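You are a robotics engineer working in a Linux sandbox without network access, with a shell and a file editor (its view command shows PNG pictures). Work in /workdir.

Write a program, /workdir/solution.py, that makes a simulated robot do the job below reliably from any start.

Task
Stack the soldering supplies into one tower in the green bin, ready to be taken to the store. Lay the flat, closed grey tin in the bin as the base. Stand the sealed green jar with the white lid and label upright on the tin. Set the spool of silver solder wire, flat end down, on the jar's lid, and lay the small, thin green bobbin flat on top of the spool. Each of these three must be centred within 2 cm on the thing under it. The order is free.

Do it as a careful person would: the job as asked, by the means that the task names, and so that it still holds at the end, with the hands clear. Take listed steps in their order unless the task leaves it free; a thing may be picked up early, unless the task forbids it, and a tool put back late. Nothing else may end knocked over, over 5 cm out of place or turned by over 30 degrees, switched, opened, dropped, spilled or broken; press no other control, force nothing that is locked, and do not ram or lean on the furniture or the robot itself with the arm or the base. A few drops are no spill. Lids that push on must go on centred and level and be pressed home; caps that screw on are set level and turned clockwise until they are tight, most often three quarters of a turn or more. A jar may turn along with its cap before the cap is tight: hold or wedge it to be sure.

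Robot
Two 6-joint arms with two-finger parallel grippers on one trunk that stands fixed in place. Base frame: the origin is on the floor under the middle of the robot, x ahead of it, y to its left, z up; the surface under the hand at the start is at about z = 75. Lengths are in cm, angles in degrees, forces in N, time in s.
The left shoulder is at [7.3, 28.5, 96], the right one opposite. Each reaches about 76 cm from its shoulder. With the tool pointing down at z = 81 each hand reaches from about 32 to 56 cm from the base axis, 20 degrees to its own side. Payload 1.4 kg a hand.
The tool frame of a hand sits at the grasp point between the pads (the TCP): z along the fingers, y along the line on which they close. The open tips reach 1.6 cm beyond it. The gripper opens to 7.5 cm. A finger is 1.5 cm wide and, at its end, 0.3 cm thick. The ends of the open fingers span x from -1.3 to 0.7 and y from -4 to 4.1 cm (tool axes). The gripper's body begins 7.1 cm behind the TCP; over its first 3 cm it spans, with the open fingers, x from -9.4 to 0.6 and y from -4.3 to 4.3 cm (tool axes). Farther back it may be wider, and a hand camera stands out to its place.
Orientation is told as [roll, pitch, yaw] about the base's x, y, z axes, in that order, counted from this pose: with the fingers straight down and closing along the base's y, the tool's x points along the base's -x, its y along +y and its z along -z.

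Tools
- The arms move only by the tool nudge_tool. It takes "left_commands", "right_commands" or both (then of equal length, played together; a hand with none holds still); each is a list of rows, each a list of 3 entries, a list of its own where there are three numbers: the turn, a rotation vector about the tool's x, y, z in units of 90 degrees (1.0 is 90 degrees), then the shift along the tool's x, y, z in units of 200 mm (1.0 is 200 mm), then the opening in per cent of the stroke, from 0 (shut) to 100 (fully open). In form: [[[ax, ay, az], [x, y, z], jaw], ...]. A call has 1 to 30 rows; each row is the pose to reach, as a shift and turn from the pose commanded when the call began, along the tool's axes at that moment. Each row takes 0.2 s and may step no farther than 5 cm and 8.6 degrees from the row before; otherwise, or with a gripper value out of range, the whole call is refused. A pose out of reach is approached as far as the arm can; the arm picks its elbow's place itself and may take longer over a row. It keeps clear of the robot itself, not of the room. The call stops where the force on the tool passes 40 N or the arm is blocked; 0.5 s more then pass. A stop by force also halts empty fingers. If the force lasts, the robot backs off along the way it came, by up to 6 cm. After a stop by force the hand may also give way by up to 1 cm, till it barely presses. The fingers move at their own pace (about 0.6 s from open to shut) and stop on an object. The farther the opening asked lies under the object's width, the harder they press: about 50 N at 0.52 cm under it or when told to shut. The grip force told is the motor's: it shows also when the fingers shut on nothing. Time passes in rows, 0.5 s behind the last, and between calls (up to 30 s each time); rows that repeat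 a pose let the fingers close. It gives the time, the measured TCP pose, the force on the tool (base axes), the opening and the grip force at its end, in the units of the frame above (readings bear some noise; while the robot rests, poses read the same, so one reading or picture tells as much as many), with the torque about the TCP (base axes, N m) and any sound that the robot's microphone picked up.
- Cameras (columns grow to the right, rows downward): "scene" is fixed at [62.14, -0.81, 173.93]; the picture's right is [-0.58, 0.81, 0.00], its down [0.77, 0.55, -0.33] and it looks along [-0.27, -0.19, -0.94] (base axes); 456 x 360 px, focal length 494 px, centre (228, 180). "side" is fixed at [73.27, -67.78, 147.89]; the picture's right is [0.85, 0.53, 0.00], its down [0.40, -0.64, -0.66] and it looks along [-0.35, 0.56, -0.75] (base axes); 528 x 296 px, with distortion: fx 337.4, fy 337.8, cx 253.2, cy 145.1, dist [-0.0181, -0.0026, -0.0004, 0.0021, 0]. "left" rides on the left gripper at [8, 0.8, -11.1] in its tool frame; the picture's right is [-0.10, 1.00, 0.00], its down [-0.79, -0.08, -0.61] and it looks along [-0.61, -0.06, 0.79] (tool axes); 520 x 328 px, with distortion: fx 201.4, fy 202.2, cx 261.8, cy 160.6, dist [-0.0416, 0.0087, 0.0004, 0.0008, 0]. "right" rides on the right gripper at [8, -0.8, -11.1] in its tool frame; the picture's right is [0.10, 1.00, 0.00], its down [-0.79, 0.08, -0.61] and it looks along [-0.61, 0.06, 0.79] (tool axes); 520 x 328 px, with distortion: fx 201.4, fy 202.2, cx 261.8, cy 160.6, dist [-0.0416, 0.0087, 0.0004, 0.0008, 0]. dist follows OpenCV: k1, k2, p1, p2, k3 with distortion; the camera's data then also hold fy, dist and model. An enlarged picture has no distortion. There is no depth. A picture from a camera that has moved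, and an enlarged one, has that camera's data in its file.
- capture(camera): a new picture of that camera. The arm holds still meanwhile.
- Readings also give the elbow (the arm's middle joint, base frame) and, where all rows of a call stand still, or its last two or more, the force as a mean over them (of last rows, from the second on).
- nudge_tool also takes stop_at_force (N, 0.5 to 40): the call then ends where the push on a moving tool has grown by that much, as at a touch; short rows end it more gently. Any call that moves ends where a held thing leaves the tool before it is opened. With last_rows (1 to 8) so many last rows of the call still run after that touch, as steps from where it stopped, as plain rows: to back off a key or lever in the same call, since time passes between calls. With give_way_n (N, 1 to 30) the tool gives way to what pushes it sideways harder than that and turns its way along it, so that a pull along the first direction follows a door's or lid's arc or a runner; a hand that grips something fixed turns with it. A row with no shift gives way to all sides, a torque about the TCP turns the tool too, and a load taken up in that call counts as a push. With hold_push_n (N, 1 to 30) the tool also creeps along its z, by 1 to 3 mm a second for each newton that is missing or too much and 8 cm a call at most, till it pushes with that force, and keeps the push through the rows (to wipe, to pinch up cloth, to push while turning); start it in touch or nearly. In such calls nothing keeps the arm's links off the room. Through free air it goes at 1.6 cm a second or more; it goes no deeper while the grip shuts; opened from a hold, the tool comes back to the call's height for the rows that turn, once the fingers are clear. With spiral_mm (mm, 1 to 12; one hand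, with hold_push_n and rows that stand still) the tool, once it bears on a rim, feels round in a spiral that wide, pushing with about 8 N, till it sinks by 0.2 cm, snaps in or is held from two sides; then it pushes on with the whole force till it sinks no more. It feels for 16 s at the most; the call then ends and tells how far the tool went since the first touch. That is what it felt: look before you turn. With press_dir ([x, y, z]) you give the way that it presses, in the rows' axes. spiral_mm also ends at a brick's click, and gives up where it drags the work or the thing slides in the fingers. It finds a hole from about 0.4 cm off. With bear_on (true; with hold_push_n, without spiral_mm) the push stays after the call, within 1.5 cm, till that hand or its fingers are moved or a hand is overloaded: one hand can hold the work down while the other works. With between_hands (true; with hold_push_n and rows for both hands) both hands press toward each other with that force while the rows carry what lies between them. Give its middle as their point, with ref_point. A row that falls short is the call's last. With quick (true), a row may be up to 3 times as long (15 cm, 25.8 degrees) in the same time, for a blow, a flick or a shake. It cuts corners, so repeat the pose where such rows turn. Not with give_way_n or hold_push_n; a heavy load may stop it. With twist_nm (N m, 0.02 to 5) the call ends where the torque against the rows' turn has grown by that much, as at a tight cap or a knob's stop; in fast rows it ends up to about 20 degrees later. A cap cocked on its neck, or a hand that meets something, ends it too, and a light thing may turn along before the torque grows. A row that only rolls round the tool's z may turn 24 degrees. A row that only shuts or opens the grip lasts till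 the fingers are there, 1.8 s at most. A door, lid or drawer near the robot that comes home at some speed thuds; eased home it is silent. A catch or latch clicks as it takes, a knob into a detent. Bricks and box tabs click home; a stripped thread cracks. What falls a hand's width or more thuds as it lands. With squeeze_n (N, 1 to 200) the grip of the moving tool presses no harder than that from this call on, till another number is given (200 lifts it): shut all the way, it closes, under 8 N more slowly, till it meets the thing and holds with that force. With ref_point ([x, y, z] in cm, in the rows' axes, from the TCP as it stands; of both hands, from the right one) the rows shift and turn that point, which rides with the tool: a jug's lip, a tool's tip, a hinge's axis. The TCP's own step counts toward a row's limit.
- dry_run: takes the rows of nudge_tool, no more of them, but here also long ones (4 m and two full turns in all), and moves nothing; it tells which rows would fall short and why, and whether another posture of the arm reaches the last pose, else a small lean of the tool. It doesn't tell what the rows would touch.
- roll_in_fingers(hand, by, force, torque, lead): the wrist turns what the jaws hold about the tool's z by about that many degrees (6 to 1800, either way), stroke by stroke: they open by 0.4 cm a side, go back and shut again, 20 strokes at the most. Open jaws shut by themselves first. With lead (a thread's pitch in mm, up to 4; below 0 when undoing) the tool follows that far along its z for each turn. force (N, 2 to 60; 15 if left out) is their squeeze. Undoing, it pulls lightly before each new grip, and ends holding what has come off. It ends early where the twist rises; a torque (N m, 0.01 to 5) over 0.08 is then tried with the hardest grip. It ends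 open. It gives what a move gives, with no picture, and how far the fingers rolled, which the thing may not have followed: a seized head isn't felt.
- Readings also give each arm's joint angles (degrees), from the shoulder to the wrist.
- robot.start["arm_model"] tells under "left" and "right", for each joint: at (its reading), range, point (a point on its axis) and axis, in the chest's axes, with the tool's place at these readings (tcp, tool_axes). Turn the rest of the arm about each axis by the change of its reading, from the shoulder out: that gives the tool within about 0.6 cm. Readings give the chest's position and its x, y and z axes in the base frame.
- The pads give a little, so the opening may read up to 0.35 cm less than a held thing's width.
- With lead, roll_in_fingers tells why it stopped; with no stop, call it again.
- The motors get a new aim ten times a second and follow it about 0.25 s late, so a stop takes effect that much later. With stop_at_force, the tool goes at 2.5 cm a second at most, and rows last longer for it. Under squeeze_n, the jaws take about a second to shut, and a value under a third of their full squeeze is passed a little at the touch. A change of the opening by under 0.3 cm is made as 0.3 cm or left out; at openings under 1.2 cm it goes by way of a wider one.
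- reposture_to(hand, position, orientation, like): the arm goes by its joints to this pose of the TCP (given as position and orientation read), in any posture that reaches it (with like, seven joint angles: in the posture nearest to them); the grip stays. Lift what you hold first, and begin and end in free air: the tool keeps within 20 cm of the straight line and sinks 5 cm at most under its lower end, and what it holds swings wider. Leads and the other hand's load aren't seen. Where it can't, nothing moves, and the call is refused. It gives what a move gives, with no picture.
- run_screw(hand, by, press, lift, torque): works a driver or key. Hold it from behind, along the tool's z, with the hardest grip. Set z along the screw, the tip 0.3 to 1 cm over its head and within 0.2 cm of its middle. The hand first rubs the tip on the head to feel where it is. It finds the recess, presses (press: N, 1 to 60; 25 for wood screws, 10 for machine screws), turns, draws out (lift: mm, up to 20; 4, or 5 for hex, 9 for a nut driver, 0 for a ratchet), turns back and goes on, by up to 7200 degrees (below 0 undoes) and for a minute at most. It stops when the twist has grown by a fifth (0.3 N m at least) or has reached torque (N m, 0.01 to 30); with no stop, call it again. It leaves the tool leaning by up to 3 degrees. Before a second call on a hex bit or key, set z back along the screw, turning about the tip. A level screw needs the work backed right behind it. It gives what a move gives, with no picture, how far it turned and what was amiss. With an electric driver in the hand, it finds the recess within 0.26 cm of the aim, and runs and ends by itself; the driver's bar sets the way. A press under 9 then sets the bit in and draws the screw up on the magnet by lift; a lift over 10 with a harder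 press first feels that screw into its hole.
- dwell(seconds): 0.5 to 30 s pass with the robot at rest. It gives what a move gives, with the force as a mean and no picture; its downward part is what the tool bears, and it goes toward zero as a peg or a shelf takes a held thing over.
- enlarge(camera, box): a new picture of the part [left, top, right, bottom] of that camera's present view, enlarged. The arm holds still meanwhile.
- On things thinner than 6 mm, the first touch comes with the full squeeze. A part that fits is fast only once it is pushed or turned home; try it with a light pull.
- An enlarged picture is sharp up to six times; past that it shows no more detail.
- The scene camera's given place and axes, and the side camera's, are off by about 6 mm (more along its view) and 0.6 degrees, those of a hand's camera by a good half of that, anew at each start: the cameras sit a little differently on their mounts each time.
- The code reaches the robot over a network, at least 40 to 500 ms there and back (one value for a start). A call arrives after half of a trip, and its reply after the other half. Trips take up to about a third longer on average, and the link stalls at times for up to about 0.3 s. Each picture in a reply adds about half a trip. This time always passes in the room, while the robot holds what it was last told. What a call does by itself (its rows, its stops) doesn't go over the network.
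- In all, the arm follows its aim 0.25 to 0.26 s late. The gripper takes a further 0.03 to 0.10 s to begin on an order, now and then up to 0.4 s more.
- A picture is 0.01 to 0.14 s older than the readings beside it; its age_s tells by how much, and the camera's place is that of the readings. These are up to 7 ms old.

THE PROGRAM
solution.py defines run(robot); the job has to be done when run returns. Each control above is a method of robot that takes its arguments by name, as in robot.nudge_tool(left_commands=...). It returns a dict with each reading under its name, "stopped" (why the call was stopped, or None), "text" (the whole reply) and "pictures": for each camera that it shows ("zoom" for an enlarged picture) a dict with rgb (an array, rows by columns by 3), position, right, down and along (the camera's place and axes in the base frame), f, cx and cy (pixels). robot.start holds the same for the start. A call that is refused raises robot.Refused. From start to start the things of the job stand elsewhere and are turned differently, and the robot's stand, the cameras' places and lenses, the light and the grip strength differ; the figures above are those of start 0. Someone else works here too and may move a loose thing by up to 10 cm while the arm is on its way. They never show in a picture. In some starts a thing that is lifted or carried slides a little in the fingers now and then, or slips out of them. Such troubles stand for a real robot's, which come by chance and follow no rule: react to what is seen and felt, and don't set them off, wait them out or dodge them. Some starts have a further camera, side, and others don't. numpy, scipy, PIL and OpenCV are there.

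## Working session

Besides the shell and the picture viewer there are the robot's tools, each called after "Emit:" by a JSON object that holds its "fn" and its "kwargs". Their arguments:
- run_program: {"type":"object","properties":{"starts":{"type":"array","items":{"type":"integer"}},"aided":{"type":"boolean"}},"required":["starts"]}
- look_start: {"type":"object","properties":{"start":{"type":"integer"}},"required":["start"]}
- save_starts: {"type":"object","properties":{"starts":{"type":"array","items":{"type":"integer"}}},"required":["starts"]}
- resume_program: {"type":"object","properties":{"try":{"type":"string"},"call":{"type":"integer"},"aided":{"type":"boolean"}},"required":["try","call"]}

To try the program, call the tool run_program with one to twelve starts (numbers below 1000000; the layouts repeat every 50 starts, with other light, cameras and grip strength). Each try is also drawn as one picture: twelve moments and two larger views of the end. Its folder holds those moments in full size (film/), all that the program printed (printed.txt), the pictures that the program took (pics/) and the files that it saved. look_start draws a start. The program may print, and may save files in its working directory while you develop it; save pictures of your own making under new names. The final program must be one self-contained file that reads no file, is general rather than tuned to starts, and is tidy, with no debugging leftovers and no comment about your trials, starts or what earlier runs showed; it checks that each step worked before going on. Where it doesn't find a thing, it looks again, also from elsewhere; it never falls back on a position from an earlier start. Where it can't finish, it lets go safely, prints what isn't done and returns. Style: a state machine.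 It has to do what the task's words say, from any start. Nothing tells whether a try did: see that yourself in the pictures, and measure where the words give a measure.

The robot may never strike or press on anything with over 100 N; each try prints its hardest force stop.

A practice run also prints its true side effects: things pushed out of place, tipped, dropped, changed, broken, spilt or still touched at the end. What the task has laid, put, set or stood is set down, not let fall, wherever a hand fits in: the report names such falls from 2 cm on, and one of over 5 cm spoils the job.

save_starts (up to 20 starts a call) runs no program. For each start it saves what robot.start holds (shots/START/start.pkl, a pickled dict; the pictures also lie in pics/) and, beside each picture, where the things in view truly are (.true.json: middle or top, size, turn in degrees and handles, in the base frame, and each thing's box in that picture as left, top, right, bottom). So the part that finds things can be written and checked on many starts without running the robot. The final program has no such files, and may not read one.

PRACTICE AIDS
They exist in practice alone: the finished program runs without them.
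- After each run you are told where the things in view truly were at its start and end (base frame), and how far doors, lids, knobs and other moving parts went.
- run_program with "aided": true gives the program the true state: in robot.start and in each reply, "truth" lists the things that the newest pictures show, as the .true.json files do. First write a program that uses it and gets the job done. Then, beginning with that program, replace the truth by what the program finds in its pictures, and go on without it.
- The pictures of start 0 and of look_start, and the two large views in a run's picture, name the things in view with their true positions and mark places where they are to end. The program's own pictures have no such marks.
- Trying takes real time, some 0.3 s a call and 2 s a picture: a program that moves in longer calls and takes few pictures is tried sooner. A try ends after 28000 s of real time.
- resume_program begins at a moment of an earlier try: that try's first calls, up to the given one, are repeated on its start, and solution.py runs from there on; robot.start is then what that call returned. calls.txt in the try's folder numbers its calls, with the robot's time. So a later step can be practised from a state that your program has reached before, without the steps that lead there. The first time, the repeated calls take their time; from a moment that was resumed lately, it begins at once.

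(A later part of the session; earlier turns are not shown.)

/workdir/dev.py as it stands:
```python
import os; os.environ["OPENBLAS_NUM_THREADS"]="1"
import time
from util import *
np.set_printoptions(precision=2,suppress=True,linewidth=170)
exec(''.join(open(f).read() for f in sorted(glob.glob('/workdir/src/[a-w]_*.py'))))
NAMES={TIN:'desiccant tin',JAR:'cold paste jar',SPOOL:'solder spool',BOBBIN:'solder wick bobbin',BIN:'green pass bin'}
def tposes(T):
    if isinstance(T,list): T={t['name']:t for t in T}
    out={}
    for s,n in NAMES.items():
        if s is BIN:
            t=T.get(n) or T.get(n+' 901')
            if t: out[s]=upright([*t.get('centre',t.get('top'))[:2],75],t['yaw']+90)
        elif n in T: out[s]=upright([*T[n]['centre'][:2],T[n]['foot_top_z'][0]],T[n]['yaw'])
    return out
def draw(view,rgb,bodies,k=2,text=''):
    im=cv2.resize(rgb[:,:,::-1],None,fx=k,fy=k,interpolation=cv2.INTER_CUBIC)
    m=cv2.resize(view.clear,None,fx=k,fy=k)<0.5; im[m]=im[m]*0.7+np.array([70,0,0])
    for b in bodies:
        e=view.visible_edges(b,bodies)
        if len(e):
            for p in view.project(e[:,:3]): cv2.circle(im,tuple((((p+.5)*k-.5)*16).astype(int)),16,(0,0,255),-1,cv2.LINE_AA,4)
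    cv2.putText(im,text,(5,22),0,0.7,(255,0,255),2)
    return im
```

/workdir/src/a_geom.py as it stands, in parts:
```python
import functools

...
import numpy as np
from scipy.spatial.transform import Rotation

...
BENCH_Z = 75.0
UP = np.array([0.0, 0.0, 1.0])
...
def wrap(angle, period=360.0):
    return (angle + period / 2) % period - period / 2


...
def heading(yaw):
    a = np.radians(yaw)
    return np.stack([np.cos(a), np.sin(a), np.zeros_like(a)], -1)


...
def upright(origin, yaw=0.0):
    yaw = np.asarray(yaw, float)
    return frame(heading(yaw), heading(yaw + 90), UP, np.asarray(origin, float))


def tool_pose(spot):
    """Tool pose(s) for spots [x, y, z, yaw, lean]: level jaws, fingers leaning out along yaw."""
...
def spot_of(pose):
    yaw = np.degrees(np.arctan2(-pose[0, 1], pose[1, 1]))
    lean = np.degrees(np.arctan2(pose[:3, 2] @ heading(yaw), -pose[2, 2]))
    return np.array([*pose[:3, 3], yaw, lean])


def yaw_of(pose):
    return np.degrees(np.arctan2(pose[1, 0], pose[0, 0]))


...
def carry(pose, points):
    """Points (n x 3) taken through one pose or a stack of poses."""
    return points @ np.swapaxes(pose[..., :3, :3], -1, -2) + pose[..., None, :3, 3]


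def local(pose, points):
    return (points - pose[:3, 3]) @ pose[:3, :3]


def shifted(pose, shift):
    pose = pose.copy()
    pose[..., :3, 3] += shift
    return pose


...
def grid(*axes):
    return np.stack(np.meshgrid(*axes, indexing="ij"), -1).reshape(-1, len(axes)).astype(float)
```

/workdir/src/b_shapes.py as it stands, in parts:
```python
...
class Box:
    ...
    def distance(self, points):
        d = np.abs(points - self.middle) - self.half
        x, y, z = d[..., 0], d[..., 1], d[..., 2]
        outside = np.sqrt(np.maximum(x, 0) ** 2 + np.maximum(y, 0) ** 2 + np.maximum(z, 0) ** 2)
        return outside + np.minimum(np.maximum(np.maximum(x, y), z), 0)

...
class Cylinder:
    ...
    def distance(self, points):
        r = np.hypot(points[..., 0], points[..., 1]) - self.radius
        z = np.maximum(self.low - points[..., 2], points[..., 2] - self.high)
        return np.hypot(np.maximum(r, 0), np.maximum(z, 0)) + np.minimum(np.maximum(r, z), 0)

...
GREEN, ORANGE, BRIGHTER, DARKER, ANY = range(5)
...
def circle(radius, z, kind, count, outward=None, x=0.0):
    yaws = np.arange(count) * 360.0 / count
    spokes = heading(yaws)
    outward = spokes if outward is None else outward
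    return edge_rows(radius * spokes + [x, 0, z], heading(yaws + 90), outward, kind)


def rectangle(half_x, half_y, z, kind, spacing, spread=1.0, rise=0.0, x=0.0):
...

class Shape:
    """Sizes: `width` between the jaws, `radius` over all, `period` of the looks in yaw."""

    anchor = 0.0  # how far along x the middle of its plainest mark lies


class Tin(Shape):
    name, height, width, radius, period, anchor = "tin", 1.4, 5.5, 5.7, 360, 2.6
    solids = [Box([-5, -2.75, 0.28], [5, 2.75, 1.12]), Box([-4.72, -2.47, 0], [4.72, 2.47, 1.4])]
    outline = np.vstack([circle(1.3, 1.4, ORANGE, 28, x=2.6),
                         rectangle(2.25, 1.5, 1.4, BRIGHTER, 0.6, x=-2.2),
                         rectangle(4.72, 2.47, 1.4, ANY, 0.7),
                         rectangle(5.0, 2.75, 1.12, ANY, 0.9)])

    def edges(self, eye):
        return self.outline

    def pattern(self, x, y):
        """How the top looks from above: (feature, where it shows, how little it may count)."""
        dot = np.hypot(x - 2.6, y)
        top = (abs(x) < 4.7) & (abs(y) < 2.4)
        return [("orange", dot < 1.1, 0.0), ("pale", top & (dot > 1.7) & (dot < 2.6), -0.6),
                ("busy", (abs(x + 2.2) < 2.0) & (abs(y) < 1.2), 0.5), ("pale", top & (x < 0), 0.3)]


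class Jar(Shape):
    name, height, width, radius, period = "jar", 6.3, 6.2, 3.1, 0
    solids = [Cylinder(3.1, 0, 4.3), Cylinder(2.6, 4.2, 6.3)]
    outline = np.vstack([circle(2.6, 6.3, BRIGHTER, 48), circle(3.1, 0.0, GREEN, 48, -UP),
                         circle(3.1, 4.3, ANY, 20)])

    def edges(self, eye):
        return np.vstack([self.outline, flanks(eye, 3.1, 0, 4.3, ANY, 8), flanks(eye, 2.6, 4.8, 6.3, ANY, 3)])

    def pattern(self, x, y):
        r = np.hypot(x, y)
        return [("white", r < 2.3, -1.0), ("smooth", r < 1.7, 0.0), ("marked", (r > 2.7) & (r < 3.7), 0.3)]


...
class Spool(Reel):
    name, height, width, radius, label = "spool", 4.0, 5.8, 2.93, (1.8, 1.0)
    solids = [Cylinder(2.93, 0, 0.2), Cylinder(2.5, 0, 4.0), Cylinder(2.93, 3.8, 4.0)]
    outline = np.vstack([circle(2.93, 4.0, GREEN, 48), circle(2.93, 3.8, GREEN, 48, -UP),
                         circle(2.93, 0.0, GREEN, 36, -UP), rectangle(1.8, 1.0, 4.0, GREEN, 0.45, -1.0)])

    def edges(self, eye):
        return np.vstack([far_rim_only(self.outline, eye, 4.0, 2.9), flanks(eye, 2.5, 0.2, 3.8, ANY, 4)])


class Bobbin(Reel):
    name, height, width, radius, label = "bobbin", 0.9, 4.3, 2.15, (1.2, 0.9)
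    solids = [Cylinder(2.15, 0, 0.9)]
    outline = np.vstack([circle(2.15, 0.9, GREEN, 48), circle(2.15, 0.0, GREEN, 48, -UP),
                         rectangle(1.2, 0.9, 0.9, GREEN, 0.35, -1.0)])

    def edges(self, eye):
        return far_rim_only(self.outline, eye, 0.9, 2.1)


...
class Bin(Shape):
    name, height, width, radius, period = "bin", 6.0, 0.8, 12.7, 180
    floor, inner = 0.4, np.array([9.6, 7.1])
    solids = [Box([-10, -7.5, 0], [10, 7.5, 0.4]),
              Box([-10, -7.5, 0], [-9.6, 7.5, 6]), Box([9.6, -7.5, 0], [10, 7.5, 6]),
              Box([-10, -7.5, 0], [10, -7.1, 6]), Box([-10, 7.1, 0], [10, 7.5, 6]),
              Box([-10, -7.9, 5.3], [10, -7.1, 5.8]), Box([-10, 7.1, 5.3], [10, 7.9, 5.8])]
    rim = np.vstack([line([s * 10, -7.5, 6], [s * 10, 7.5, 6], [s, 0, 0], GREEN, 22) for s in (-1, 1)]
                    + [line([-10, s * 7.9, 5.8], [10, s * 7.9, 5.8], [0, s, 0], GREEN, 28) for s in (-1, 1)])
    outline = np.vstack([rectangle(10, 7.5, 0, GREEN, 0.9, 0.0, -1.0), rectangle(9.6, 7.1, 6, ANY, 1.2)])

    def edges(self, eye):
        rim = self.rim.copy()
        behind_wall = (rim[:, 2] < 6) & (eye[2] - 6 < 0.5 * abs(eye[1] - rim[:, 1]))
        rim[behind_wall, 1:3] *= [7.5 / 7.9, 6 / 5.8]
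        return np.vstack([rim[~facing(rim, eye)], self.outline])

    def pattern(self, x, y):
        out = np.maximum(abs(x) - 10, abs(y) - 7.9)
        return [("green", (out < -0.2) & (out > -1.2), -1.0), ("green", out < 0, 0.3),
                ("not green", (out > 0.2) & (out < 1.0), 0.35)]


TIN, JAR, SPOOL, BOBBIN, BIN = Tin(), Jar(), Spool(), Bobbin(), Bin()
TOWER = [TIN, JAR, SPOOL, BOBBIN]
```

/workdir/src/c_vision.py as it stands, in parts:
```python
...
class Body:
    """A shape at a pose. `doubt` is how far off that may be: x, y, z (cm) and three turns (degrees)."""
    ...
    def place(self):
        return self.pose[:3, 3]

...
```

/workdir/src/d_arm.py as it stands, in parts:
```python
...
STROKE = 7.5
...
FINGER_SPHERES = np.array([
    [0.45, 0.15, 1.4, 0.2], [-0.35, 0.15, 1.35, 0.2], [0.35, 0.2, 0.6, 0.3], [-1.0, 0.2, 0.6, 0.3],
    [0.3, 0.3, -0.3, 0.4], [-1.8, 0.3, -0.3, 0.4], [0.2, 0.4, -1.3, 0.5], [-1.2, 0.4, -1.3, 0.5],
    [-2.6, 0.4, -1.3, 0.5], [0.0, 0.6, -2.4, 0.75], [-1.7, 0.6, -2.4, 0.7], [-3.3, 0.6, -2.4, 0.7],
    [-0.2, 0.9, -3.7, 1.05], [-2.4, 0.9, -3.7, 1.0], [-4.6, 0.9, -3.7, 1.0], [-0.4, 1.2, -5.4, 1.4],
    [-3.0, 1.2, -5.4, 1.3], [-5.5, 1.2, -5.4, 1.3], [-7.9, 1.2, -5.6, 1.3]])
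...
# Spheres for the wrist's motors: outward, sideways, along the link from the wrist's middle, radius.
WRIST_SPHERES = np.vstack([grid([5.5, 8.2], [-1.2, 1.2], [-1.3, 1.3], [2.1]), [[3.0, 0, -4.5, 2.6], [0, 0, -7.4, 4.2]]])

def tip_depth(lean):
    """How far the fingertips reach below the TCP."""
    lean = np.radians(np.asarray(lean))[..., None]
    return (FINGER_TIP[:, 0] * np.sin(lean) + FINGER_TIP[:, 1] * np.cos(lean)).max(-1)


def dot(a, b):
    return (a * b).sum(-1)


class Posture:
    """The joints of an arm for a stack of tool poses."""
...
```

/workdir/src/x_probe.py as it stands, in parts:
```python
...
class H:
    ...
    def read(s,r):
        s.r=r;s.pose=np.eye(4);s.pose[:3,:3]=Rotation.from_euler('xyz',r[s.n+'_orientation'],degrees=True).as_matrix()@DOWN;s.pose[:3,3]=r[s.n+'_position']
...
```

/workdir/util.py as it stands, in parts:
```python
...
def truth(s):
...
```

View /workdir/pics/a.png

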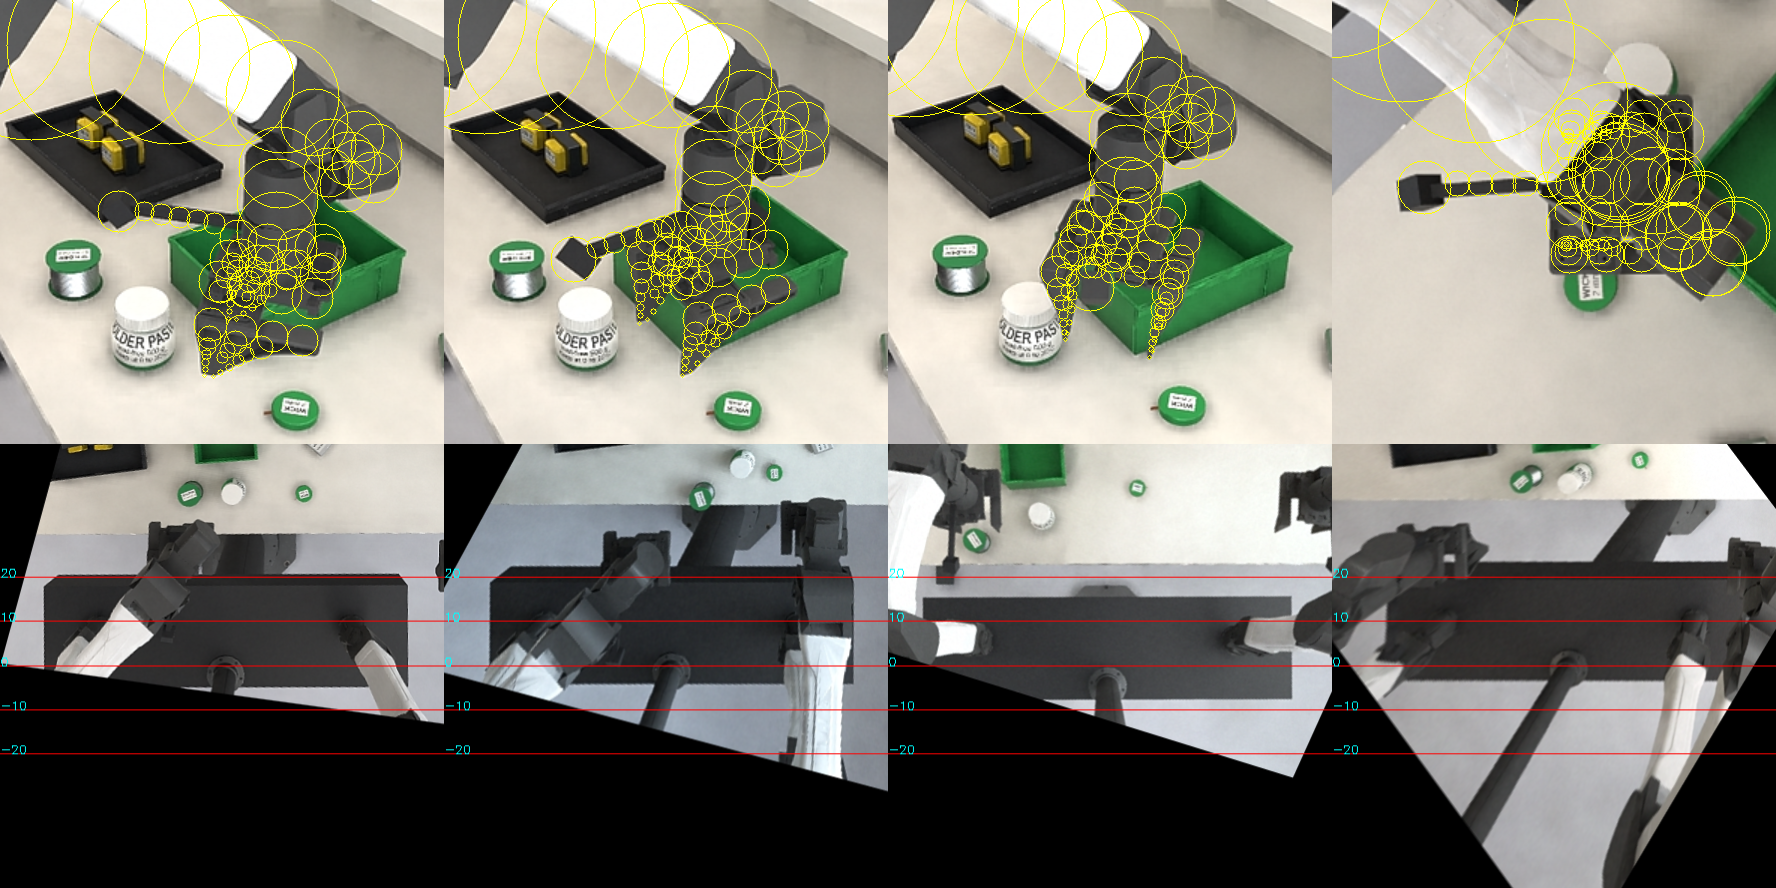

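```bash
cd /workdir; python3 - <<'E'
s=open('src/d_arm.py').read()
s=s.replace("grid([5.5, 8.2], [-1.2, 1.2], [-1.3, 1.3], [2.1]), [[","grid([5.7, 8.6], [-1.3, 1.3], [-1.4, 1.4], [2.1]),\n                           [[")
open('src/d_arm.py','w').write(s)
s=open('src/b_shapes.py').read()
s=s.replace('''    anchor = 0.0  # how far along x the middle of its plainest mark lies
''','''    anchor = 0.0  # how far along x the middle of its plainest mark lies
    search = (0.25, 3, 8)  # cell (cm), cells tried round a rough find, step in yaw
    tip = 0.12  # height of the fingertips over its foot when it is gripped
''')
s=s.replace('''    outline = np.vstack([circle(1.3, 1.4, ORANGE''','''    spheres = grid([-4.4, -2.2, 0, 2.2, 4.4], [-2.15, 0, 2.15], [0.7], [0.7])
    outline = np.vstack([circle(1.3, 1.4, ORANGE''')
s=s.replace('''    name, height, width, radius, period = "jar", 6.3, 6.2, 3.1, 0
''','''    name, height, width, radius, period, tip = "jar", 6.3, 6.2, 3.1, 0, 1.7
    spheres = drum(3.1, 6.3)
''')
s=s.replace('''    name, height, width, radius, label = "spool", 4.0, 5.8, 2.93, (1.8, 1.0)
''','''    name, height, width, radius, label, tip = "spool", 4.0, 5.8, 2.93, (1.8, 1.0), 1.2
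    spheres = drum(2.93, 4.0)
''')
s=s.replace('''    solids = [Cylinder(2.15, 0, 0.9)]
''','''    spheres = drum(2.15, 0.9)
    solids = [Cylinder(2.15, 0, 0.9)]
''')
s=s.replace('''class Shape:''','''def drum(radius, height):
    """Small spheres round both rims of a cylinder."""
    ring = (radius - 0.35) * heading(np.arange(0.0, 360, 36))
    return np.vstack([np.column_stack([ring + z * UP, np.full(10, 0.45)]) for z in (0.45, height - 0.45)])


class Shape:''')
s=s.replace('''    floor, inner = 0.4, np.array([9.6, 7.1])
''','''    floor, inner, search, tip = 0.4, np.array([9.6, 7.1]), (0.5, 10, 5), 3.9
    spheres = grid(np.linspace(-9, 9, 8), np.linspace(-6.9, 6.9, 7), [1.0], [1.0])
''')
s=s.replace('''TIN, JAR, SPOOL, BOBBIN, BIN = Tin(), Jar(), Spool(), Bobbin(), Bin()''','''class Tray(Shape):
    """The black tray of transformers, which is only to be kept clear of."""

    name, height, radius, period, search = "tray", 2.5, 16.2, 180, (0.8, 8, 6)
    solids = [Box([-13.4, -9, 0], [13.4, 9, 2.5]), Box([-8, -4, 0], [8, 4, 5.0])]
    outline = rectangle(13.2, 9.0, 2.5, DARKER, 1.2)

    def edges(self, eye):
        return self.outline

    def pattern(self, x, y):
        out = np.maximum(abs(x) - 13.2, abs(y) - 9)
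        return [("dark", (out < -0.4) & (out > -3), -1.0), ("pale", (out > 0.4) & (out < 1.6), 0.1),
                ("yellow", (abs(x) < 6) & (abs(y) < 3), 0.05)]


TIN, JAR, SPOOL, BOBBIN, BIN, TRAY = Tin(), Jar(), Spool(), Bobbin(), Bin(), Tray()''')
open('src/b_shapes.py','w').write(s)
E
cat > src/e_plan.py <<'E'


# ---------------------------------------------------------------------------
# Planning
# ---------------------------------------------------------------------------

SHELF_SETBACK, SHELF_HEIGHTS, BENCH_DEPTH = 40.3, (101.8, 105.3), 68.0
LEANS = np.array([-10, 0, 8, 15, 20, 25, 30, 34, 38, 41, 44, 47])
BIN_PLAY = 3.6  # the bin may stay this far from where it stood


class Furniture:
    """The shelf over the back of the bench, the wall behind it, and the robot's own platform and mast."""

    def __init__(self, front):
        self.front = front
        self.solids = [Box([front + SHELF_SETBACK, -150, SHELF_HEIGHTS[0]], [200, 150, SHELF_HEIGHTS[1]]),
                       Box([front + SHELF_SETBACK + 7, -150, SHELF_HEIGHTS[1]], [200, 150, 120]),
                       Box([front + BENCH_DEPTH, -150, 0], [200, 150, 150]),
                       Box([-9, -44.5, 78], [15.5, 44.5, 86.5]), Box([-10, -5, 80], [1, 5, 170])]


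@dataclasses.dataclass
class Move:
    """One hand takes a thing at a spot and leaves it at another; `target` is the thing's pose there."""

    cost: float
    hand: object
    shape: Shape
    take: np.ndarray
    leave: np.ndarray
    target: np.ndarray
    onto_tower: bool = False


def cheapest(moves):
    return min((move for move in moves if move and np.isfinite(move.cost)), key=lambda move: move.cost, default=None)


def raised(spots, lift):
    return spots + np.array([0, 0, lift, 0, 0])


def opening_for(shape):
    return min(STROKE, shape.width + (2.2 if shape is BIN else 1.8))


def tower_z(level):
    return BENCH_Z + BIN.floor + sum(shape.height for shape in TOWER[:level])


def lift_over(shape, foot_z):
    """How far a hand must rise from a thing to be clear of it, and to bring it over the bin's rim."""
    over_rim = BENCH_Z + BIN.height + 1.5 - foot_z if foot_z > BENCH_Z + 0.2 else 0.0
    return max(shape.height - shape.tip + 0.8, over_rim)


def gap_to(body, centres, radii):
    """Least distance from each row of spheres to a body (no more than 6 cm is told)."""
    offsets = centres - body.place
    near = (offsets[..., 2] - radii < body.shape.height + 8.5) & (
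        np.hypot(offsets[..., 0], offsets[..., 1]) - radii < body.shape.radius + 6)
    points = offsets[near] @ body.pose[:3, :3]
    gaps = np.full(near.shape, 20.0)
    gaps[near] = np.min([solid.distance(points) for solid in body.shape.solids], axis=0)
    return np.minimum((gaps - radii).min(-1), 6.0)


class Layout:
    """The bench as it is, or as it would be, and what the hands can do in it."""

    def __init__(self, hands, furniture, things):
        self.hands, self.furniture, self.things = hands, furniture, things

    def without(self, *shapes):
        return Layout(self.hands, self.furniture, {s: b for s, b in self.things.items() if s not in shapes})

    def moved(self, shapes, shift):
        changed = {s: Body(s, shifted(self.things[s].pose, shift)) for s in shapes}
        return Layout(self.hands, self.furniture, self.things | changed)

    def room_round(self, shape, poses):
        """Distance from a thing at each pose to the nearest other thing."""
        centres = carry(poses, shape.spheres[:, :3])
        gaps = [gap_to(body, centres, shape.spheres[:, 3]) for body in self.without(shape).things.values()]
        return np.min([np.full(len(poses), 6.0)] + gaps, axis=0)

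    def slack(self, hand, poses, opening, touching=()):
        """What each tool pose has to spare (cm) in reach and in distance from everything about."""
        slack = 1.5 * Posture(hand.base, poses).spare
        within = slack > -1
        if not within.any():
            return slack
        centres, radii = Posture(hand.base, poses[within]).spheres(hand.side, opening)
        rest = slice(2 * len(FINGER_SPHERES), None)
        radii[rest] += 0.4
        gaps = [slack[within], 2 * (centres[:, rest, 2] - radii[rest] - BENCH_Z).min(1)]
        gaps += [(solid.distance(centres[:, rest]) - radii[rest]).min(1) - 0.3 for solid in self.furniture.solids]
        for shape, body in self.things.items():
            part = rest if shape in touching else slice(None)
            gaps.append(gap_to(body, centres[:, part], radii[part]) + (0.6 if shape in touching else -0.15))
        slack[within] = np.min(gaps, axis=0)
        return slack

    # -- grips ----------------------------------------------------------------

    def strain(self, hand, spots, shifts, opening, touching):
        """The cost of using each spot and the given shifts from it; endless where one is not possible."""
        slack = np.full(len(spots), 9.0)
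        for shift in shifts:
            alive = slack > 0
            poses = shifted(tool_pose(spots), shift)[alive]
            slack[alive] = np.minimum(slack[alive], self.slack(hand, poses, opening, touching))
        roll = Posture(hand.base, tool_pose(spots)).roll
        cost = ((spots[:, 4] - 20) / 22) ** 2 + (roll / 65) ** 2 + 1.5 * np.maximum(2.0 - slack, 0) ** 2
        return np.where(slack > 0, cost, np.inf)

    def grips(self, hand, shape, poses, turns=np.arange(-105, 106, 15)):
        """For each pose of a thing and each way to hold it (lean, offset): the best spot's cost, and that spot."""
        places = poses[:, :3, 3]
        if shape is TIN:
            ways, yaws = grid(LEANS, [0, 1.7, 3.4]), yaw_of(np.moveaxis(poses, 0, -1))[:, None] + [0, 180]
        else:
            ways, yaws = grid(LEANS, [0]), hand.bearing(places)[:, None] + np.asarray(turns)
        lean, offset = ways[:, 0, None], ways[:, 1, None]
        ahead = offset + (0.3 if shape.tip > 1 else 0.1 + 0.85 * np.sin(np.radians(lean)))
        spots = np.zeros((len(poses), len(ways), yaws.shape[1], 5))
        spots[..., 3], spots[..., 4] = wrap(yaws)[:, None], lean
        spots[..., :3] = places[:, None, None] - ahead[..., None] * heading(spots[..., 3])
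        spots[..., 2] += shape.tip + tip_depth(lean)
        lift = lift_over(shape, places[0, 2])
        shifts = [part * lift * UP for part in ((0, 1, 0.5) if lift > 3 else (0, 1))]
        cost = self.without(shape).strain(hand, spots.reshape(-1, 5), shifts, opening_for(shape), self.under(places[0]))
        cost = cost.reshape(spots.shape[:3]) + (offset / 3) ** 2
        best = cost.argmin(2)[..., None, None]
        return cost.min(2), np.take_along_axis(spots, best, 2)[:, :, 0]

    def under(self, place):
        return [s for s, b in self.things.items()
                if s in TOWER and b.place[2] + s.height < place[2] + 0.5 and np.hypot(*(b.place - place)[:2]) < 3]

    def transfer(self, shape, targets, extra=0.0, **options):
        """The best way to take a thing from where it is to one of the targets, each of which has an extra cost."""
        moves = []
        for hand in self.hands:
            take_cost, take = self.grips(hand, shape, self.things[shape].pose[None])
            if np.isfinite(take_cost).any() and len(targets):
                leave_cost, leave = self.grips(hand, shape, targets, **options)
                cost = take_cost + leave_cost + np.reshape(extra, (-1, 1))
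                i, way = np.unravel_index(cost.argmin(), cost.shape)
                moves.append(Move(cost[i, way], hand, shape, take[0, way], leave[i, way], targets[i]))
        return cheapest(moves)

    # -- the tower's site -----------------------------------------------------

    def building_cost(self, places, level):
        """The cost of setting down everything from a level up, for a tower at each place."""
        bare = self.without(*TOWER)
        total = np.zeros(len(places))
        for level in range(level, len(TOWER)):
            poses = upright(np.column_stack([places[:, :2], np.full(len(places), tower_z(level))]))
            total += np.min([bare.grips(hand, TOWER[level], poses, [-30, 0, 30])[0].min(1) for hand in self.hands], 0)
        return total

    def targets(self, level):
        """Poses at which the thing of a level may be left, and what each costs for the rest of the tower."""
        if level:
            return upright([*self.things[TOWER[level - 1]].place[:2], tower_z(level)])[None], np.zeros(1)
        offsets, yaws = grid([-3.4, -1.7, 0], [-2.2, 0, 2.2], [BIN.floor]), np.arange(-60.0, 61, 10)
        poses = upright(offsets[:, None], yaws)
        corners = carry(poses, grid([-5, 5], [-2.75, 2.75], [0]))
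        room = (BIN.inner - abs(corners[..., :2])).min((2, 3))
        later = self.building_cost(carry(self.things[BIN].pose, offsets), 1) + 0.05 * dot(offsets, offsets)
        cost = later[:, None] + 2.5 * np.maximum(1.8 - room, 0) ** 2
        usable = (room > 0.7) & np.isfinite(cost)
        return self.things[BIN].pose @ poses[usable], cost[usable]

    def site_cost(self, level):
        """The cost of building the rest of the tower in the bin where that stands."""
        targets, later = self.targets(level)
        if level or not len(targets):
            return min(self.building_cost(targets[:, :3, 3], level) if level else [np.inf])
        bare = self.without(*TOWER)
        return min((bare.grips(hand, TIN, targets)[0].min(1) + later).min() for hand in self.hands)

    def bin_shift(self, level, home):
        """Where to slide the bin so that the tower is within easy reach; None if it is well where it is."""
        best_cost, best = self.site_cost(level) - (10 if level else 5), None
        here = self.things[BIN].place
        for pull, aside in [(3.2, 0), (2.8, 1.5), (2.8, -1.5), *grid([6, 9, 12, 15], [0, 3, -3])]:
            shift = np.array([-pull, aside, 0.0])
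            cost = 0.25 * np.linalg.norm(shift) + (5 if np.linalg.norm(here + shift - home) > BIN_PLAY else 0)
            if cost >= best_cost or here[0] - pull - 12 < self.furniture.front:
                continue
            if self.without(*TOWER).slide(shift, 0):
                cost += 1.5 * len(self.in_bins_way(shift, level))
                cost += self.moved([BIN] + TOWER[:level], shift).site_cost(level)
                if cost < best_cost:
                    best_cost, best = cost, shift
        return best

    def in_bins_way(self, shift, level):
        track = np.array([shifted(self.things[BIN].pose, part * shift) for part in (0.25, 0.5, 0.75, 1)])
        centres = carry(track, BIN.spheres[:, :3])
        return [s for s in TOWER[level:] if s in self.things and not self.in_bin(self.things[s].place)
                and gap_to(self.things[s], centres, BIN.spheres[:, 3]).min() < 1.0]

    def in_bin(self, place):
        return BIN in self.things and (abs(local(self.things[BIN].pose, place)[:2]) < BIN.inner).all()

    def slide(self, shift, level):
        """The best way to slide the bin by one of its walls."""
        pose = self.things[BIN].pose
        x, y, turn, lean = grid([-7.8, -6.5, -4, 0, 4, 6.5, 7.8], [-7.5, 7.5], [0, 180], np.arange(0, 61, 4)).T
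        spots = np.column_stack([carry(pose, np.column_stack([x, y, BIN.tip + tip_depth(lean)])),
                                 wrap(yaw_of(pose) + turn), lean])
        after = self.moved([BIN] + TOWER[:level], shift)
        lift, moves = lift_over(BIN, BENCH_Z) * UP, []
        for hand in self.hands:
            cost = self.strain(hand, spots, [0 * UP, lift], opening_for(BIN), [BIN])
            cost += after.strain(hand, spots, [shift, shift + lift], opening_for(BIN), [BIN])
            cost += self.without(BIN, *TOWER[:level]).strain(hand, spots, [shift / 2], opening_for(BIN), [])
            fingers, radii = Posture(hand.base, tool_pose(spots)).spheres(hand.side, opening_for(BIN))
            cost[gap_to(self.things[BIN], fingers, radii) < 0.5] = np.inf
            i = cost.argmin()
            moves.append(Move(cost[i], hand, BIN, spots[i], spots[i] + [*shift, 0, 0], shifted(pose, shift)))
        return cheapest(moves)

    # -- moves that only prepare another --------------------------------------

    def relay(self, shape, keep_free=()):
        """The best way to put a thing on a free part of the bench from which it can go onto the tower."""
        front, here = self.furniture.front, self.things[shape].place
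        places = grid(np.arange(max(front + shape.radius + 3, 28), 58, 4), np.arange(-36, 37, 4), [BENCH_Z])
        site = keep_free[-1] if len(keep_free) else self.things[BIN].place
        for middle in [self.things[BIN].place, *keep_free]:
            places = places[(abs(places - middle)[:, :2] > [shape.radius + 14, shape.radius + 11]).any(1)]
        builder = min(self.hands, key=lambda hand: np.linalg.norm(site - hand.base))
        turns = [-50, -25, 0, 25, 50] if shape is TIN else [0]
        poses = upright(places[:, None], builder.bearing(places)[:, None] + turns).reshape(-1, 4, 4)
        room, places = self.room_round(shape, poses), poses[:, :3, 3]
        way, reach = np.linalg.norm(places - here, axis=1), np.hypot(*(places - builder.base).T[:2])
        cost = 0.08 * way + 0.3 * (6 - room) ** 2 + 0.3 * np.maximum(abs(reach - 46) - 10, 0)
        cost[(room < 2) | (way < 3)] = np.inf
        some = [i for i in np.argsort(cost)[:40 * len(turns)] if np.isfinite(cost[i])]
        if not some:
            return None
        onward = self.grips(builder, shape, poses[some], [-30, 0, 30])[0].reshape(len(some), len(LEANS), -1).min(2)
        onward = np.minimum(onward[:, (LEANS >= 20) & (LEANS <= 41)], 8).mean(1)
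        return self.transfer(shape, poses[some], cost[some] + onward, turns=[-40, 0, 40])

    def drag(self, shape):
        """The best way to draw a flat thing nearer with the shut fingertips on its top."""
        body, moves = self.things[shape], []
        marks = carry(body.pose, grid([-3.4, -1.7, 0, 1.7, 3.4] if shape is TIN else [0], [0], [shape.height]))
        room_now = self.room_round(shape, body.pose[None])[0]
        for hand, (aside, length) in itertools.product(self.hands, grid([0, -25, 25, -50, 50], [9, 5])):
            bearing = hand.bearing(body.place)
            shift = -length * heading(bearing + aside)
            track = np.array([shifted(body.pose, part * shift) for part in (0.35, 0.7, 1)])
            room = self.room_round(shape, track).min()
            if room < min(1.0, room_now) or track[-1, 0, 3] < self.furniture.front + 8:
                continue
            i, turn, lean = grid(range(len(marks)), [-20, 0, 20], np.arange(20, 57, 3)).T
            tips = marks[i.astype(int)] - 0.8 * heading(bearing) - 0.8 * heading(bearing + turn)
            spots = np.column_stack([tips + tip_depth(lean)[:, None] * UP, bearing + turn, lean])
            cost = self.strain(hand, spots, [0 * UP, 1.2 * UP, shift / 2, shift], 0.0, [shape])
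            cost += 0.4 * (tips - body.place) @ heading(bearing) - 0.3 * abs(i - len(marks) // 2)
            cost += (aside / 35) ** 2 - 0.4 * length + 0.5 * max(3 - room, 0) ** 2
            k = cost.argmin()
            moves.append(Move(cost[k], hand, shape, spots[k], spots[k] + [*shift, 0, 0], track[-1]))
        return cheapest(moves)

    # -- ways through the air -------------------------------------------------

    def flight_slack(self, hand, spots):
        """Slack at each spot with the load and the other arm counted in, and the height of the lowest part."""
        poses = tool_pose(spots)
        layout = self.without(hand.load)
        slack = layout.slack(hand, poses, hand.opening)
        centres, radii = Posture(hand.base, poses).spheres(hand.side, hand.opening)
        lowest = (centres[..., 2] - radii).min(1)
        if hand.load:
            load = carry(poses @ hand.grip, hand.load.spheres[:, :3])
            slack = np.minimum(slack, layout.room_round(hand.load, poses @ hand.grip))
            lowest = np.minimum(lowest, (load[..., 2] - hand.load.spheres[:, 3]).min(1))
        other = next(h for h in self.hands if h is not hand)
        parts, sizes = other.spheres()
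        big, bigger = radii > 1.35, sizes > 1.35
        apart = cdist(centres[:, big].reshape(-1, 3), parts[bigger]) - sizes[bigger]
        apart = (apart.min(1).reshape(len(spots), -1) - radii[big]).min(1) - 2.5
        return np.min([slack, apart, lowest - BENCH_Z], axis=0), lowest

    def route(self, hand, goal):
        """Spots that lead a hand to a goal, well clear of everything and, where it can be, above it; or None."""
        start = spot_of(hand.pose)
        weights = np.array([1, 1, 1, 0.15, 0.3])
        nodes = [start, goal]
        for end in (start, goal):
            away = [np.r_[-heading(yaw), 0, 0] for yaw in (end[3], hand.bearing(end[:3]))]
            nodes += [raised(end, lift) + back * away[int(i)] for lift, back, i in grid([0, 3, 6, 9, 13], [5, 11], [0, 1])]
            nodes += [raised(end, lift) for lift in (2, 4, 6, 9, 12, 15)]
        random = np.random.default_rng(0)
        between = start + random.uniform(0, 1, (160, 1)) * (goal - start)
        between += random.normal(0, 1, between.shape) * [7, 7, 0, 20, 8] - [3, 0, 0, 0, 0]
        between[:, 2] = random.uniform(83, 97, len(between))
        nodes = np.vstack([nodes, between])
        slack, _ = self.flight_slack(hand, nodes)
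        start_slack, goal_slack = slack[:2]
        nodes = nodes[(slack > 0.3) | (np.arange(len(nodes)) < 2)][:110]
        length = cdist(nodes * weights, nodes * weights) + 1e-3

        def toll(slack, lowest):
            return 1 + 0.8 * np.maximum(3 - slack, 0) ** 2 + 0.5 * np.clip(BENCH_Z + 8 - lowest, 0, 3)

        def true_cost(i, j):
            spots = np.linspace(nodes[i], nodes[j], int(length[i, j] / 0.8) + 2)
            slack, lowest = self.flight_slack(hand, spots)
            from_start, from_goal = cdist(nodes[:2] * weights, spots * weights)
            least = np.minimum(start_slack + 0.15 * from_start, goal_slack + 0.15 * from_goal) - 0.5
            return np.inf if (slack < np.minimum(least, 0.3)).any() else 3 + length[i, j] * toll(slack, lowest).mean()

        node_toll = np.minimum(toll(*self.flight_slack(hand, nodes)), 4)
        cost = 3 + length * (0.8 + 0.25 * (node_toll[:, None] + node_toll))
        checked = np.zeros(cost.shape, bool)
        for _ in range(700):
            total, before = dijkstra(cost, indices=1, return_predecessors=True)
            if not np.isfinite(total[0]):
                break
            path = [0]
            while path[-1] != 1:
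                path.append(before[path[-1]])
            fresh = [(i, j) for i, j in zip(path, path[1:]) if not checked[i, j]]
            if not fresh:
                return nodes[path[1:]]
            for i, j in fresh:
                cost[i, j] = cost[j, i] = true_cost(i, j)
                checked[i, j] = checked[j, i] = True
            cost[~checked] *= 1.003
        return None

    def vantage(self, hand, spot):
        """A spot above and, if need be, behind another from which its hand can look at that place."""
        lift = BENCH_Z + JAR.height + 1.6 - (spot[2] - tip_depth(spot[4]))
        lift, back, lean = grid(max(lift, 4) + np.array([-3, 0, 2, 4]), [1, 4, 7, 10, 14, 18], [0, -8, -16, 8]).T
        spots = spot + np.column_stack([lift[:, None] * UP - back[:, None] * heading(hand.bearing(spot[:3])),
                                        0 * lean, lean])
        slack, lowest = self.flight_slack(hand, spots)
        cost = 0.3 * back + 0.2 * lift + 0.15 * abs(lean) + np.maximum(3 - slack, 0) ** 2
        return spots[(cost + 1.2 * np.maximum(BENCH_Z + JAR.height + 1.5 - lowest, 0)).argmin()]

    def next_move(self, level, home):
        """What to do next toward setting down the thing of a level, and whether that is a drag."""
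        shape = TOWER[level]
        loose = [s for s in TOWER[level:] if s in self.things]
        shift = self.bin_shift(level, home)
        if shift is not None:
            blockers = self.in_bins_way(shift, level)
            move = None if blockers else self.slide(shift, level)
            blockers = blockers or [s for s in loose if self.without(s).slide(shift, level)]
            move = move or cheapest(self.relay(s, [self.things[BIN].place + shift]) for s in blockers)
            if move:
                return move, False
        targets, later = self.targets(level)
        later = later - min(later, default=0)
        direct = self.transfer(shape, targets, later)
        if direct:
            direct.onto_tower = True
            if direct.cost < 9:
                return direct, False
        limit = direct.cost - 5 if direct else np.inf
        helps = [self.relay(shape)]
        for other in loose[1:]:
            freed = self.without(other).transfer(shape, targets, later) or self.without(other).relay(shape)
            if freed and freed.cost < min(limit, helps[0].cost - 5 if helps[0] else np.inf):
                helps.append(self.relay(other, [self.things[shape].place, self.things[BIN].place]))
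        move = cheapest(helps)
        if move and move.cost < limit:
            return move, False
        return (direct, False) if direct else (self.drag(shape) if shape.tip < 1 else None, True)
E
sed -i 's/^import functools$/import dataclasses\nimport enum\nimport functools\nimport itertools/; s/^from scipy.spatial.transform import Rotation/from scipy.sparse.csgraph import dijkstra\nfrom scipy.spatial.distance import cdist\nfrom scipy.spatial.transform import Rotation/' src/a_geom.py
cat > t_plan.py <<'E'
from dev import *
import sys
E=pickle.load(open('edge.pkl','rb'))
class FH:
    def __init__(s,n): s.name=n;s.side=1 if n=='left' else -1;s.base=np.array([6,30.*s.side,96]);s.load=None;s.opening=7.5
    def bearing(s,p): d=p-s.base;return np.degrees(np.arctan2(d[...,1],d[...,0]))
def layout(s):
    P=tposes(truth(s));th={k:Body(k,p) for k,p in P.items()};th[TRAY]=Body(TRAY,upright(th[BIN].place+[-5,35,0],-83))
    return Layout([FH('left'),FH('right')],Furniture(round(E[s][0]/5)*5),th)
def sim(L):
    th=L.things;home=th[BIN].place.copy();level=0;out=[]
    for _ in range(12):
        if level==4:
            d=home-th[BIN].place
            if np.linalg.norm(d)>BIN_PLAY: m=L.slide(d*(1-1.5/np.linalg.norm(d)),4);out.append('back %s l%d c%.0f'%(m.hand.name[0],m.take[4],m.cost) if m else 'NOBACK')
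            break
        m,drag=L.next_move(level,home)
        if not m: out.append('FAIL');break
        d=m.target[:3,3]-th[m.shape].place
        out.append('%s%s %s l%d c%.0f'%('DRAG ' if drag else '' if m.onto_tower else 'MV(%d,%d) '%(d[0],d[1]),m.shape.name[:3],m.hand.name[0],m.take[4],m.cost))
        if m.shape is BIN:
            for s in TOWER[:level]: th[s].pose=shifted(th[s].pose,d)
        th[m.shape].pose=m.target;level+=m.onto_tower
    return out
if __name__=='__main__':
  for s in map(int,sys.argv[1:]) if sys.argv[1:] else range(50):
    t=time.time();out=sim(layout(s));print(s,'%.0fs'%(time.time()-t),' | '.join(out),flush=True)
E
python3 t_plan.py
```

```text
0 1s tin r l20 c7 | jar r l20 c0 | spo r l20 c0 | bob r l30 c2
1 4s DRAG tin r l53 c-4 | MV(-15,3) tin r l41 c7 | tin l l30 c7 | jar l l38 c1 | spo l l38 c1 | bob l l38 c1
2 1s tin r l20 c8 | jar r l20 c0 | spo r l20 c0 | bob r l20 c0
3 6s MV(-8,1) jar l l20 c1 | MV(-9,0) bin l l44 c5 | MV(-23,5) tin r l44 c6 | tin l l30 c7 | jar l l34 c1 | spo l l34 c1 | bob l l34 c2 | back l l36 c3
4 2s DRAG tin r l44 c-5 | tin r l25 c7 | jar r l20 c0 | spo r l20 c0 | bob r l20 c0
5 4s MV(-15,1) jar l l25 c2 | MV(-12,3) bin r l56 c12 | FAIL
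6 4s MV(-4,-2) tin r l30 c2 | tin l l20 c6 | jar l l20 c0 | spo l l20 c0 | bob l l20 c0
7 1s tin r l30 c8 | jar l l20 c0 | spo l l25 c0 | bob l l25 c0
8 4s MV(-8,2) tin r l41 c5 | tin l l25 c6 | jar l l20 c0 | spo l l20 c1 | bob l l20 c0
9 4s MV(-4,7) tin r l20 c2 | tin l l25 c6 | jar l l30 c0 | spo l l30 c0 | bob l l25 c0
10 1s tin r l25 c6 | jar l l25 c0 | spo l l30 c0 | bob l l30 c0
11 1s tin l l20 c7 | jar l l20 c0 | spo l l20 c0 | bob l l20 c0
12 1s tin l l20 c6 | jar l l20 c0 | spo l l20 c1 | bob l l20 c0
13 43s MV(-2,-1) bin r l40 c3 | MV(-6,-2) tin r l25 c1 | MV(-4,0) tin r l20 c1 | MV(0,-4) tin r l20 c1 | MV(4,0) tin r l20 c1 | MV(0,4) tin r l20 c1 | MV(-4,0) tin r l20 c1 | MV(0,-4) tin r l20 c1 | MV(4,0) tin r l20 c1 | MV(0,4) tin r l20 c1 | MV(-4,0) tin r l20 c1 | MV(0,-4) tin r l20 c1
14 3s MV(-22,-7) tin l l44 c6 | tin l l25 c6 | jar l l20 c0 | spo l l20 c0 | bob l l20 c0
15 1s tin r l20 c7 | jar r l20 c0 | spo r l20 c0 | bob r l20 c0
16 3s MV(-24,0) tin r l30 c4 | tin l l25 c6 | jar l l30 c0 | spo l l30 c0 | bob l l30 c0
17 4s DRAG tin r l35 c-5 | MV(-19,-6) tin r l20 c4 | tin l l20 c6 | jar l l20 c0 | spo l l20 c0 | bob l l20 c0
18 4s MV(-6,1) tin r l47 c5 | tin l l30 c6 | jar l l20 c0 | spo l l20 c1 | bob l l20 c0
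19 7s MV(-7,-8) spo l l20 c1 | MV(-10,-11) jar r l25 c2 | MV(-15,3) bin r l56 c11 | FAIL
20 1s tin r l20 c6 | jar r l25 c0 | spo r l25 c0 | bob r l25 c0
21 2s MV(-16,0) tin r l47 c6 | tin r l25 c6 | jar r l30 c0 | spo r l30 c0 | bob r l30 c0
22 4s MV(-10,-1) tin r l47 c8 | tin l l25 c6 | jar l l20 c0 | spo l l20 c0 | bob l l20 c0
23 1s tin r l25 c7 | jar r l25 c0 | spo r l25 c0 | bob r l25 c0
24 1s tin r l34 c7 | jar r l20 c0 | spo r l25 c0 | bob r l25 c1
25 2s tin l l34 c12 | jar l l20 c0 | spo l l25 c0 | bob l l20 c0
26 1s tin l l34 c7 | jar l l20 c0 | spo l l20 c0 | bob l l20 c0
27 1s tin r l34 c7 | jar l l20 c0 | spo l l20 c0 | bob l l20 c0
28 4s MV(-10,-1) tin r l47 c7 | tin l l25 c6 | jar l l20 c0 | spo l l20 c0 | bob l l20 c0
29 5s MV(-3,0) bin l l36 c2 | MV(-19,15) tin r l30 c4 | tin l l30 c8 | jar l l38 c2 | spo l l41 c2 | bob l l41 c2
30 1s tin r l34 c7 | jar l l20 c0 | spo l l20 c0 | bob l l20 c0
31 3s MV(-3,0) bin l l32 c1 | FAIL
32 1s tin l l20 c8 | jar l l20 c0 | spo l l20 c0 | bob l l20 c0
33 5s MV(-12,2) jar r l20 c1 | MV(-12,3) bin l l44 c4 | DRAG tin r l41 c-4 | tin r l30 c7 | jar l l30 c0 | spo l l30 c0 | bob l l30 c0 | back l l36 c2
34 3s MV(-16,0) tin r l47 c6 | tin l l25 c6 | jar l l25 c0 | spo l l25 c0 | bob l l25 c2
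35 5s MV(-14,-2) jar r l34 c2 | MV(-15,-3) bin r l56 c8 | MV(-16,-11) tin r l47 c11 | tin r l34 c7 | jar r l34 c1 | spo l l44 c2 | bob r l38 c1 | back r l52 c6
36 1s tin l l20 c7 | jar l l20 c0 | spo l l20 c1 | bob l l20 c0
37 6s MV(-16,0) jar l l30 c2 | MV(-15,3) bin l l56 c10 | DRAG tin r l38 c-5 | MV(-15,-1) tin r l30 c4 | tin l l30 c6 | jar l l30 c0 | spo l l34 c2 | bob l l34 c1 | back l l52 c7
38 4s MV(-5,-7) tin r l34 c3 | tin l l25 c6 | jar l l20 c0 | spo l l20 c0 | bob l l20 c0
39 1s tin r l30 c7 | jar r l34 c1 | spo r l34 c1 | bob r l34 c1
40 1s tin l l25 c7 | jar l l20 c0 | spo l l20 c0 | bob l l20 c0
41 1s tin r l34 c7 | jar l l20 c0 | spo l l25 c0 | bob l l34 c1
42 1s tin r l20 c10 | jar r l25 c0 | spo r l25 c0 | bob r l25 c0
43 1s tin r l20 c7 | jar l l20 c0 | spo r l25 c0 | bob l l20 c0
44 3s MV(-2,2) tin r l20 c1 | tin l l25 c6 | jar l l20 c0 | spo l l20 c0 | bob l l20 c0
45 4s MV(1,4) tin r l34 c2 | tin l l25 c6 | jar l l20 c0 | spo l l20 c0 | bob l l20 c0
46 3s MV(-7,-1) tin r l44 c10 | tin r l30 c6 | jar r l20 c0 | spo r l20 c0 | bob r l20 c1
47 4s MV(-3,1) tin r l25 c2 | tin l l20 c6 | jar l l20 c0 | spo l l20 c0 | bob l l20 c0
48 3s MV(-19,5) tin r l20 c3 | tin l l25 c6 | jar l l25 c0 | spo l l30 c0 | bob l l30 c0
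49 4s MV(-12,-1) tin r l20 c2 | tin l l25 c6 | jar l l20 c0 | spo l l20 c0 | bob l l20 c0
```

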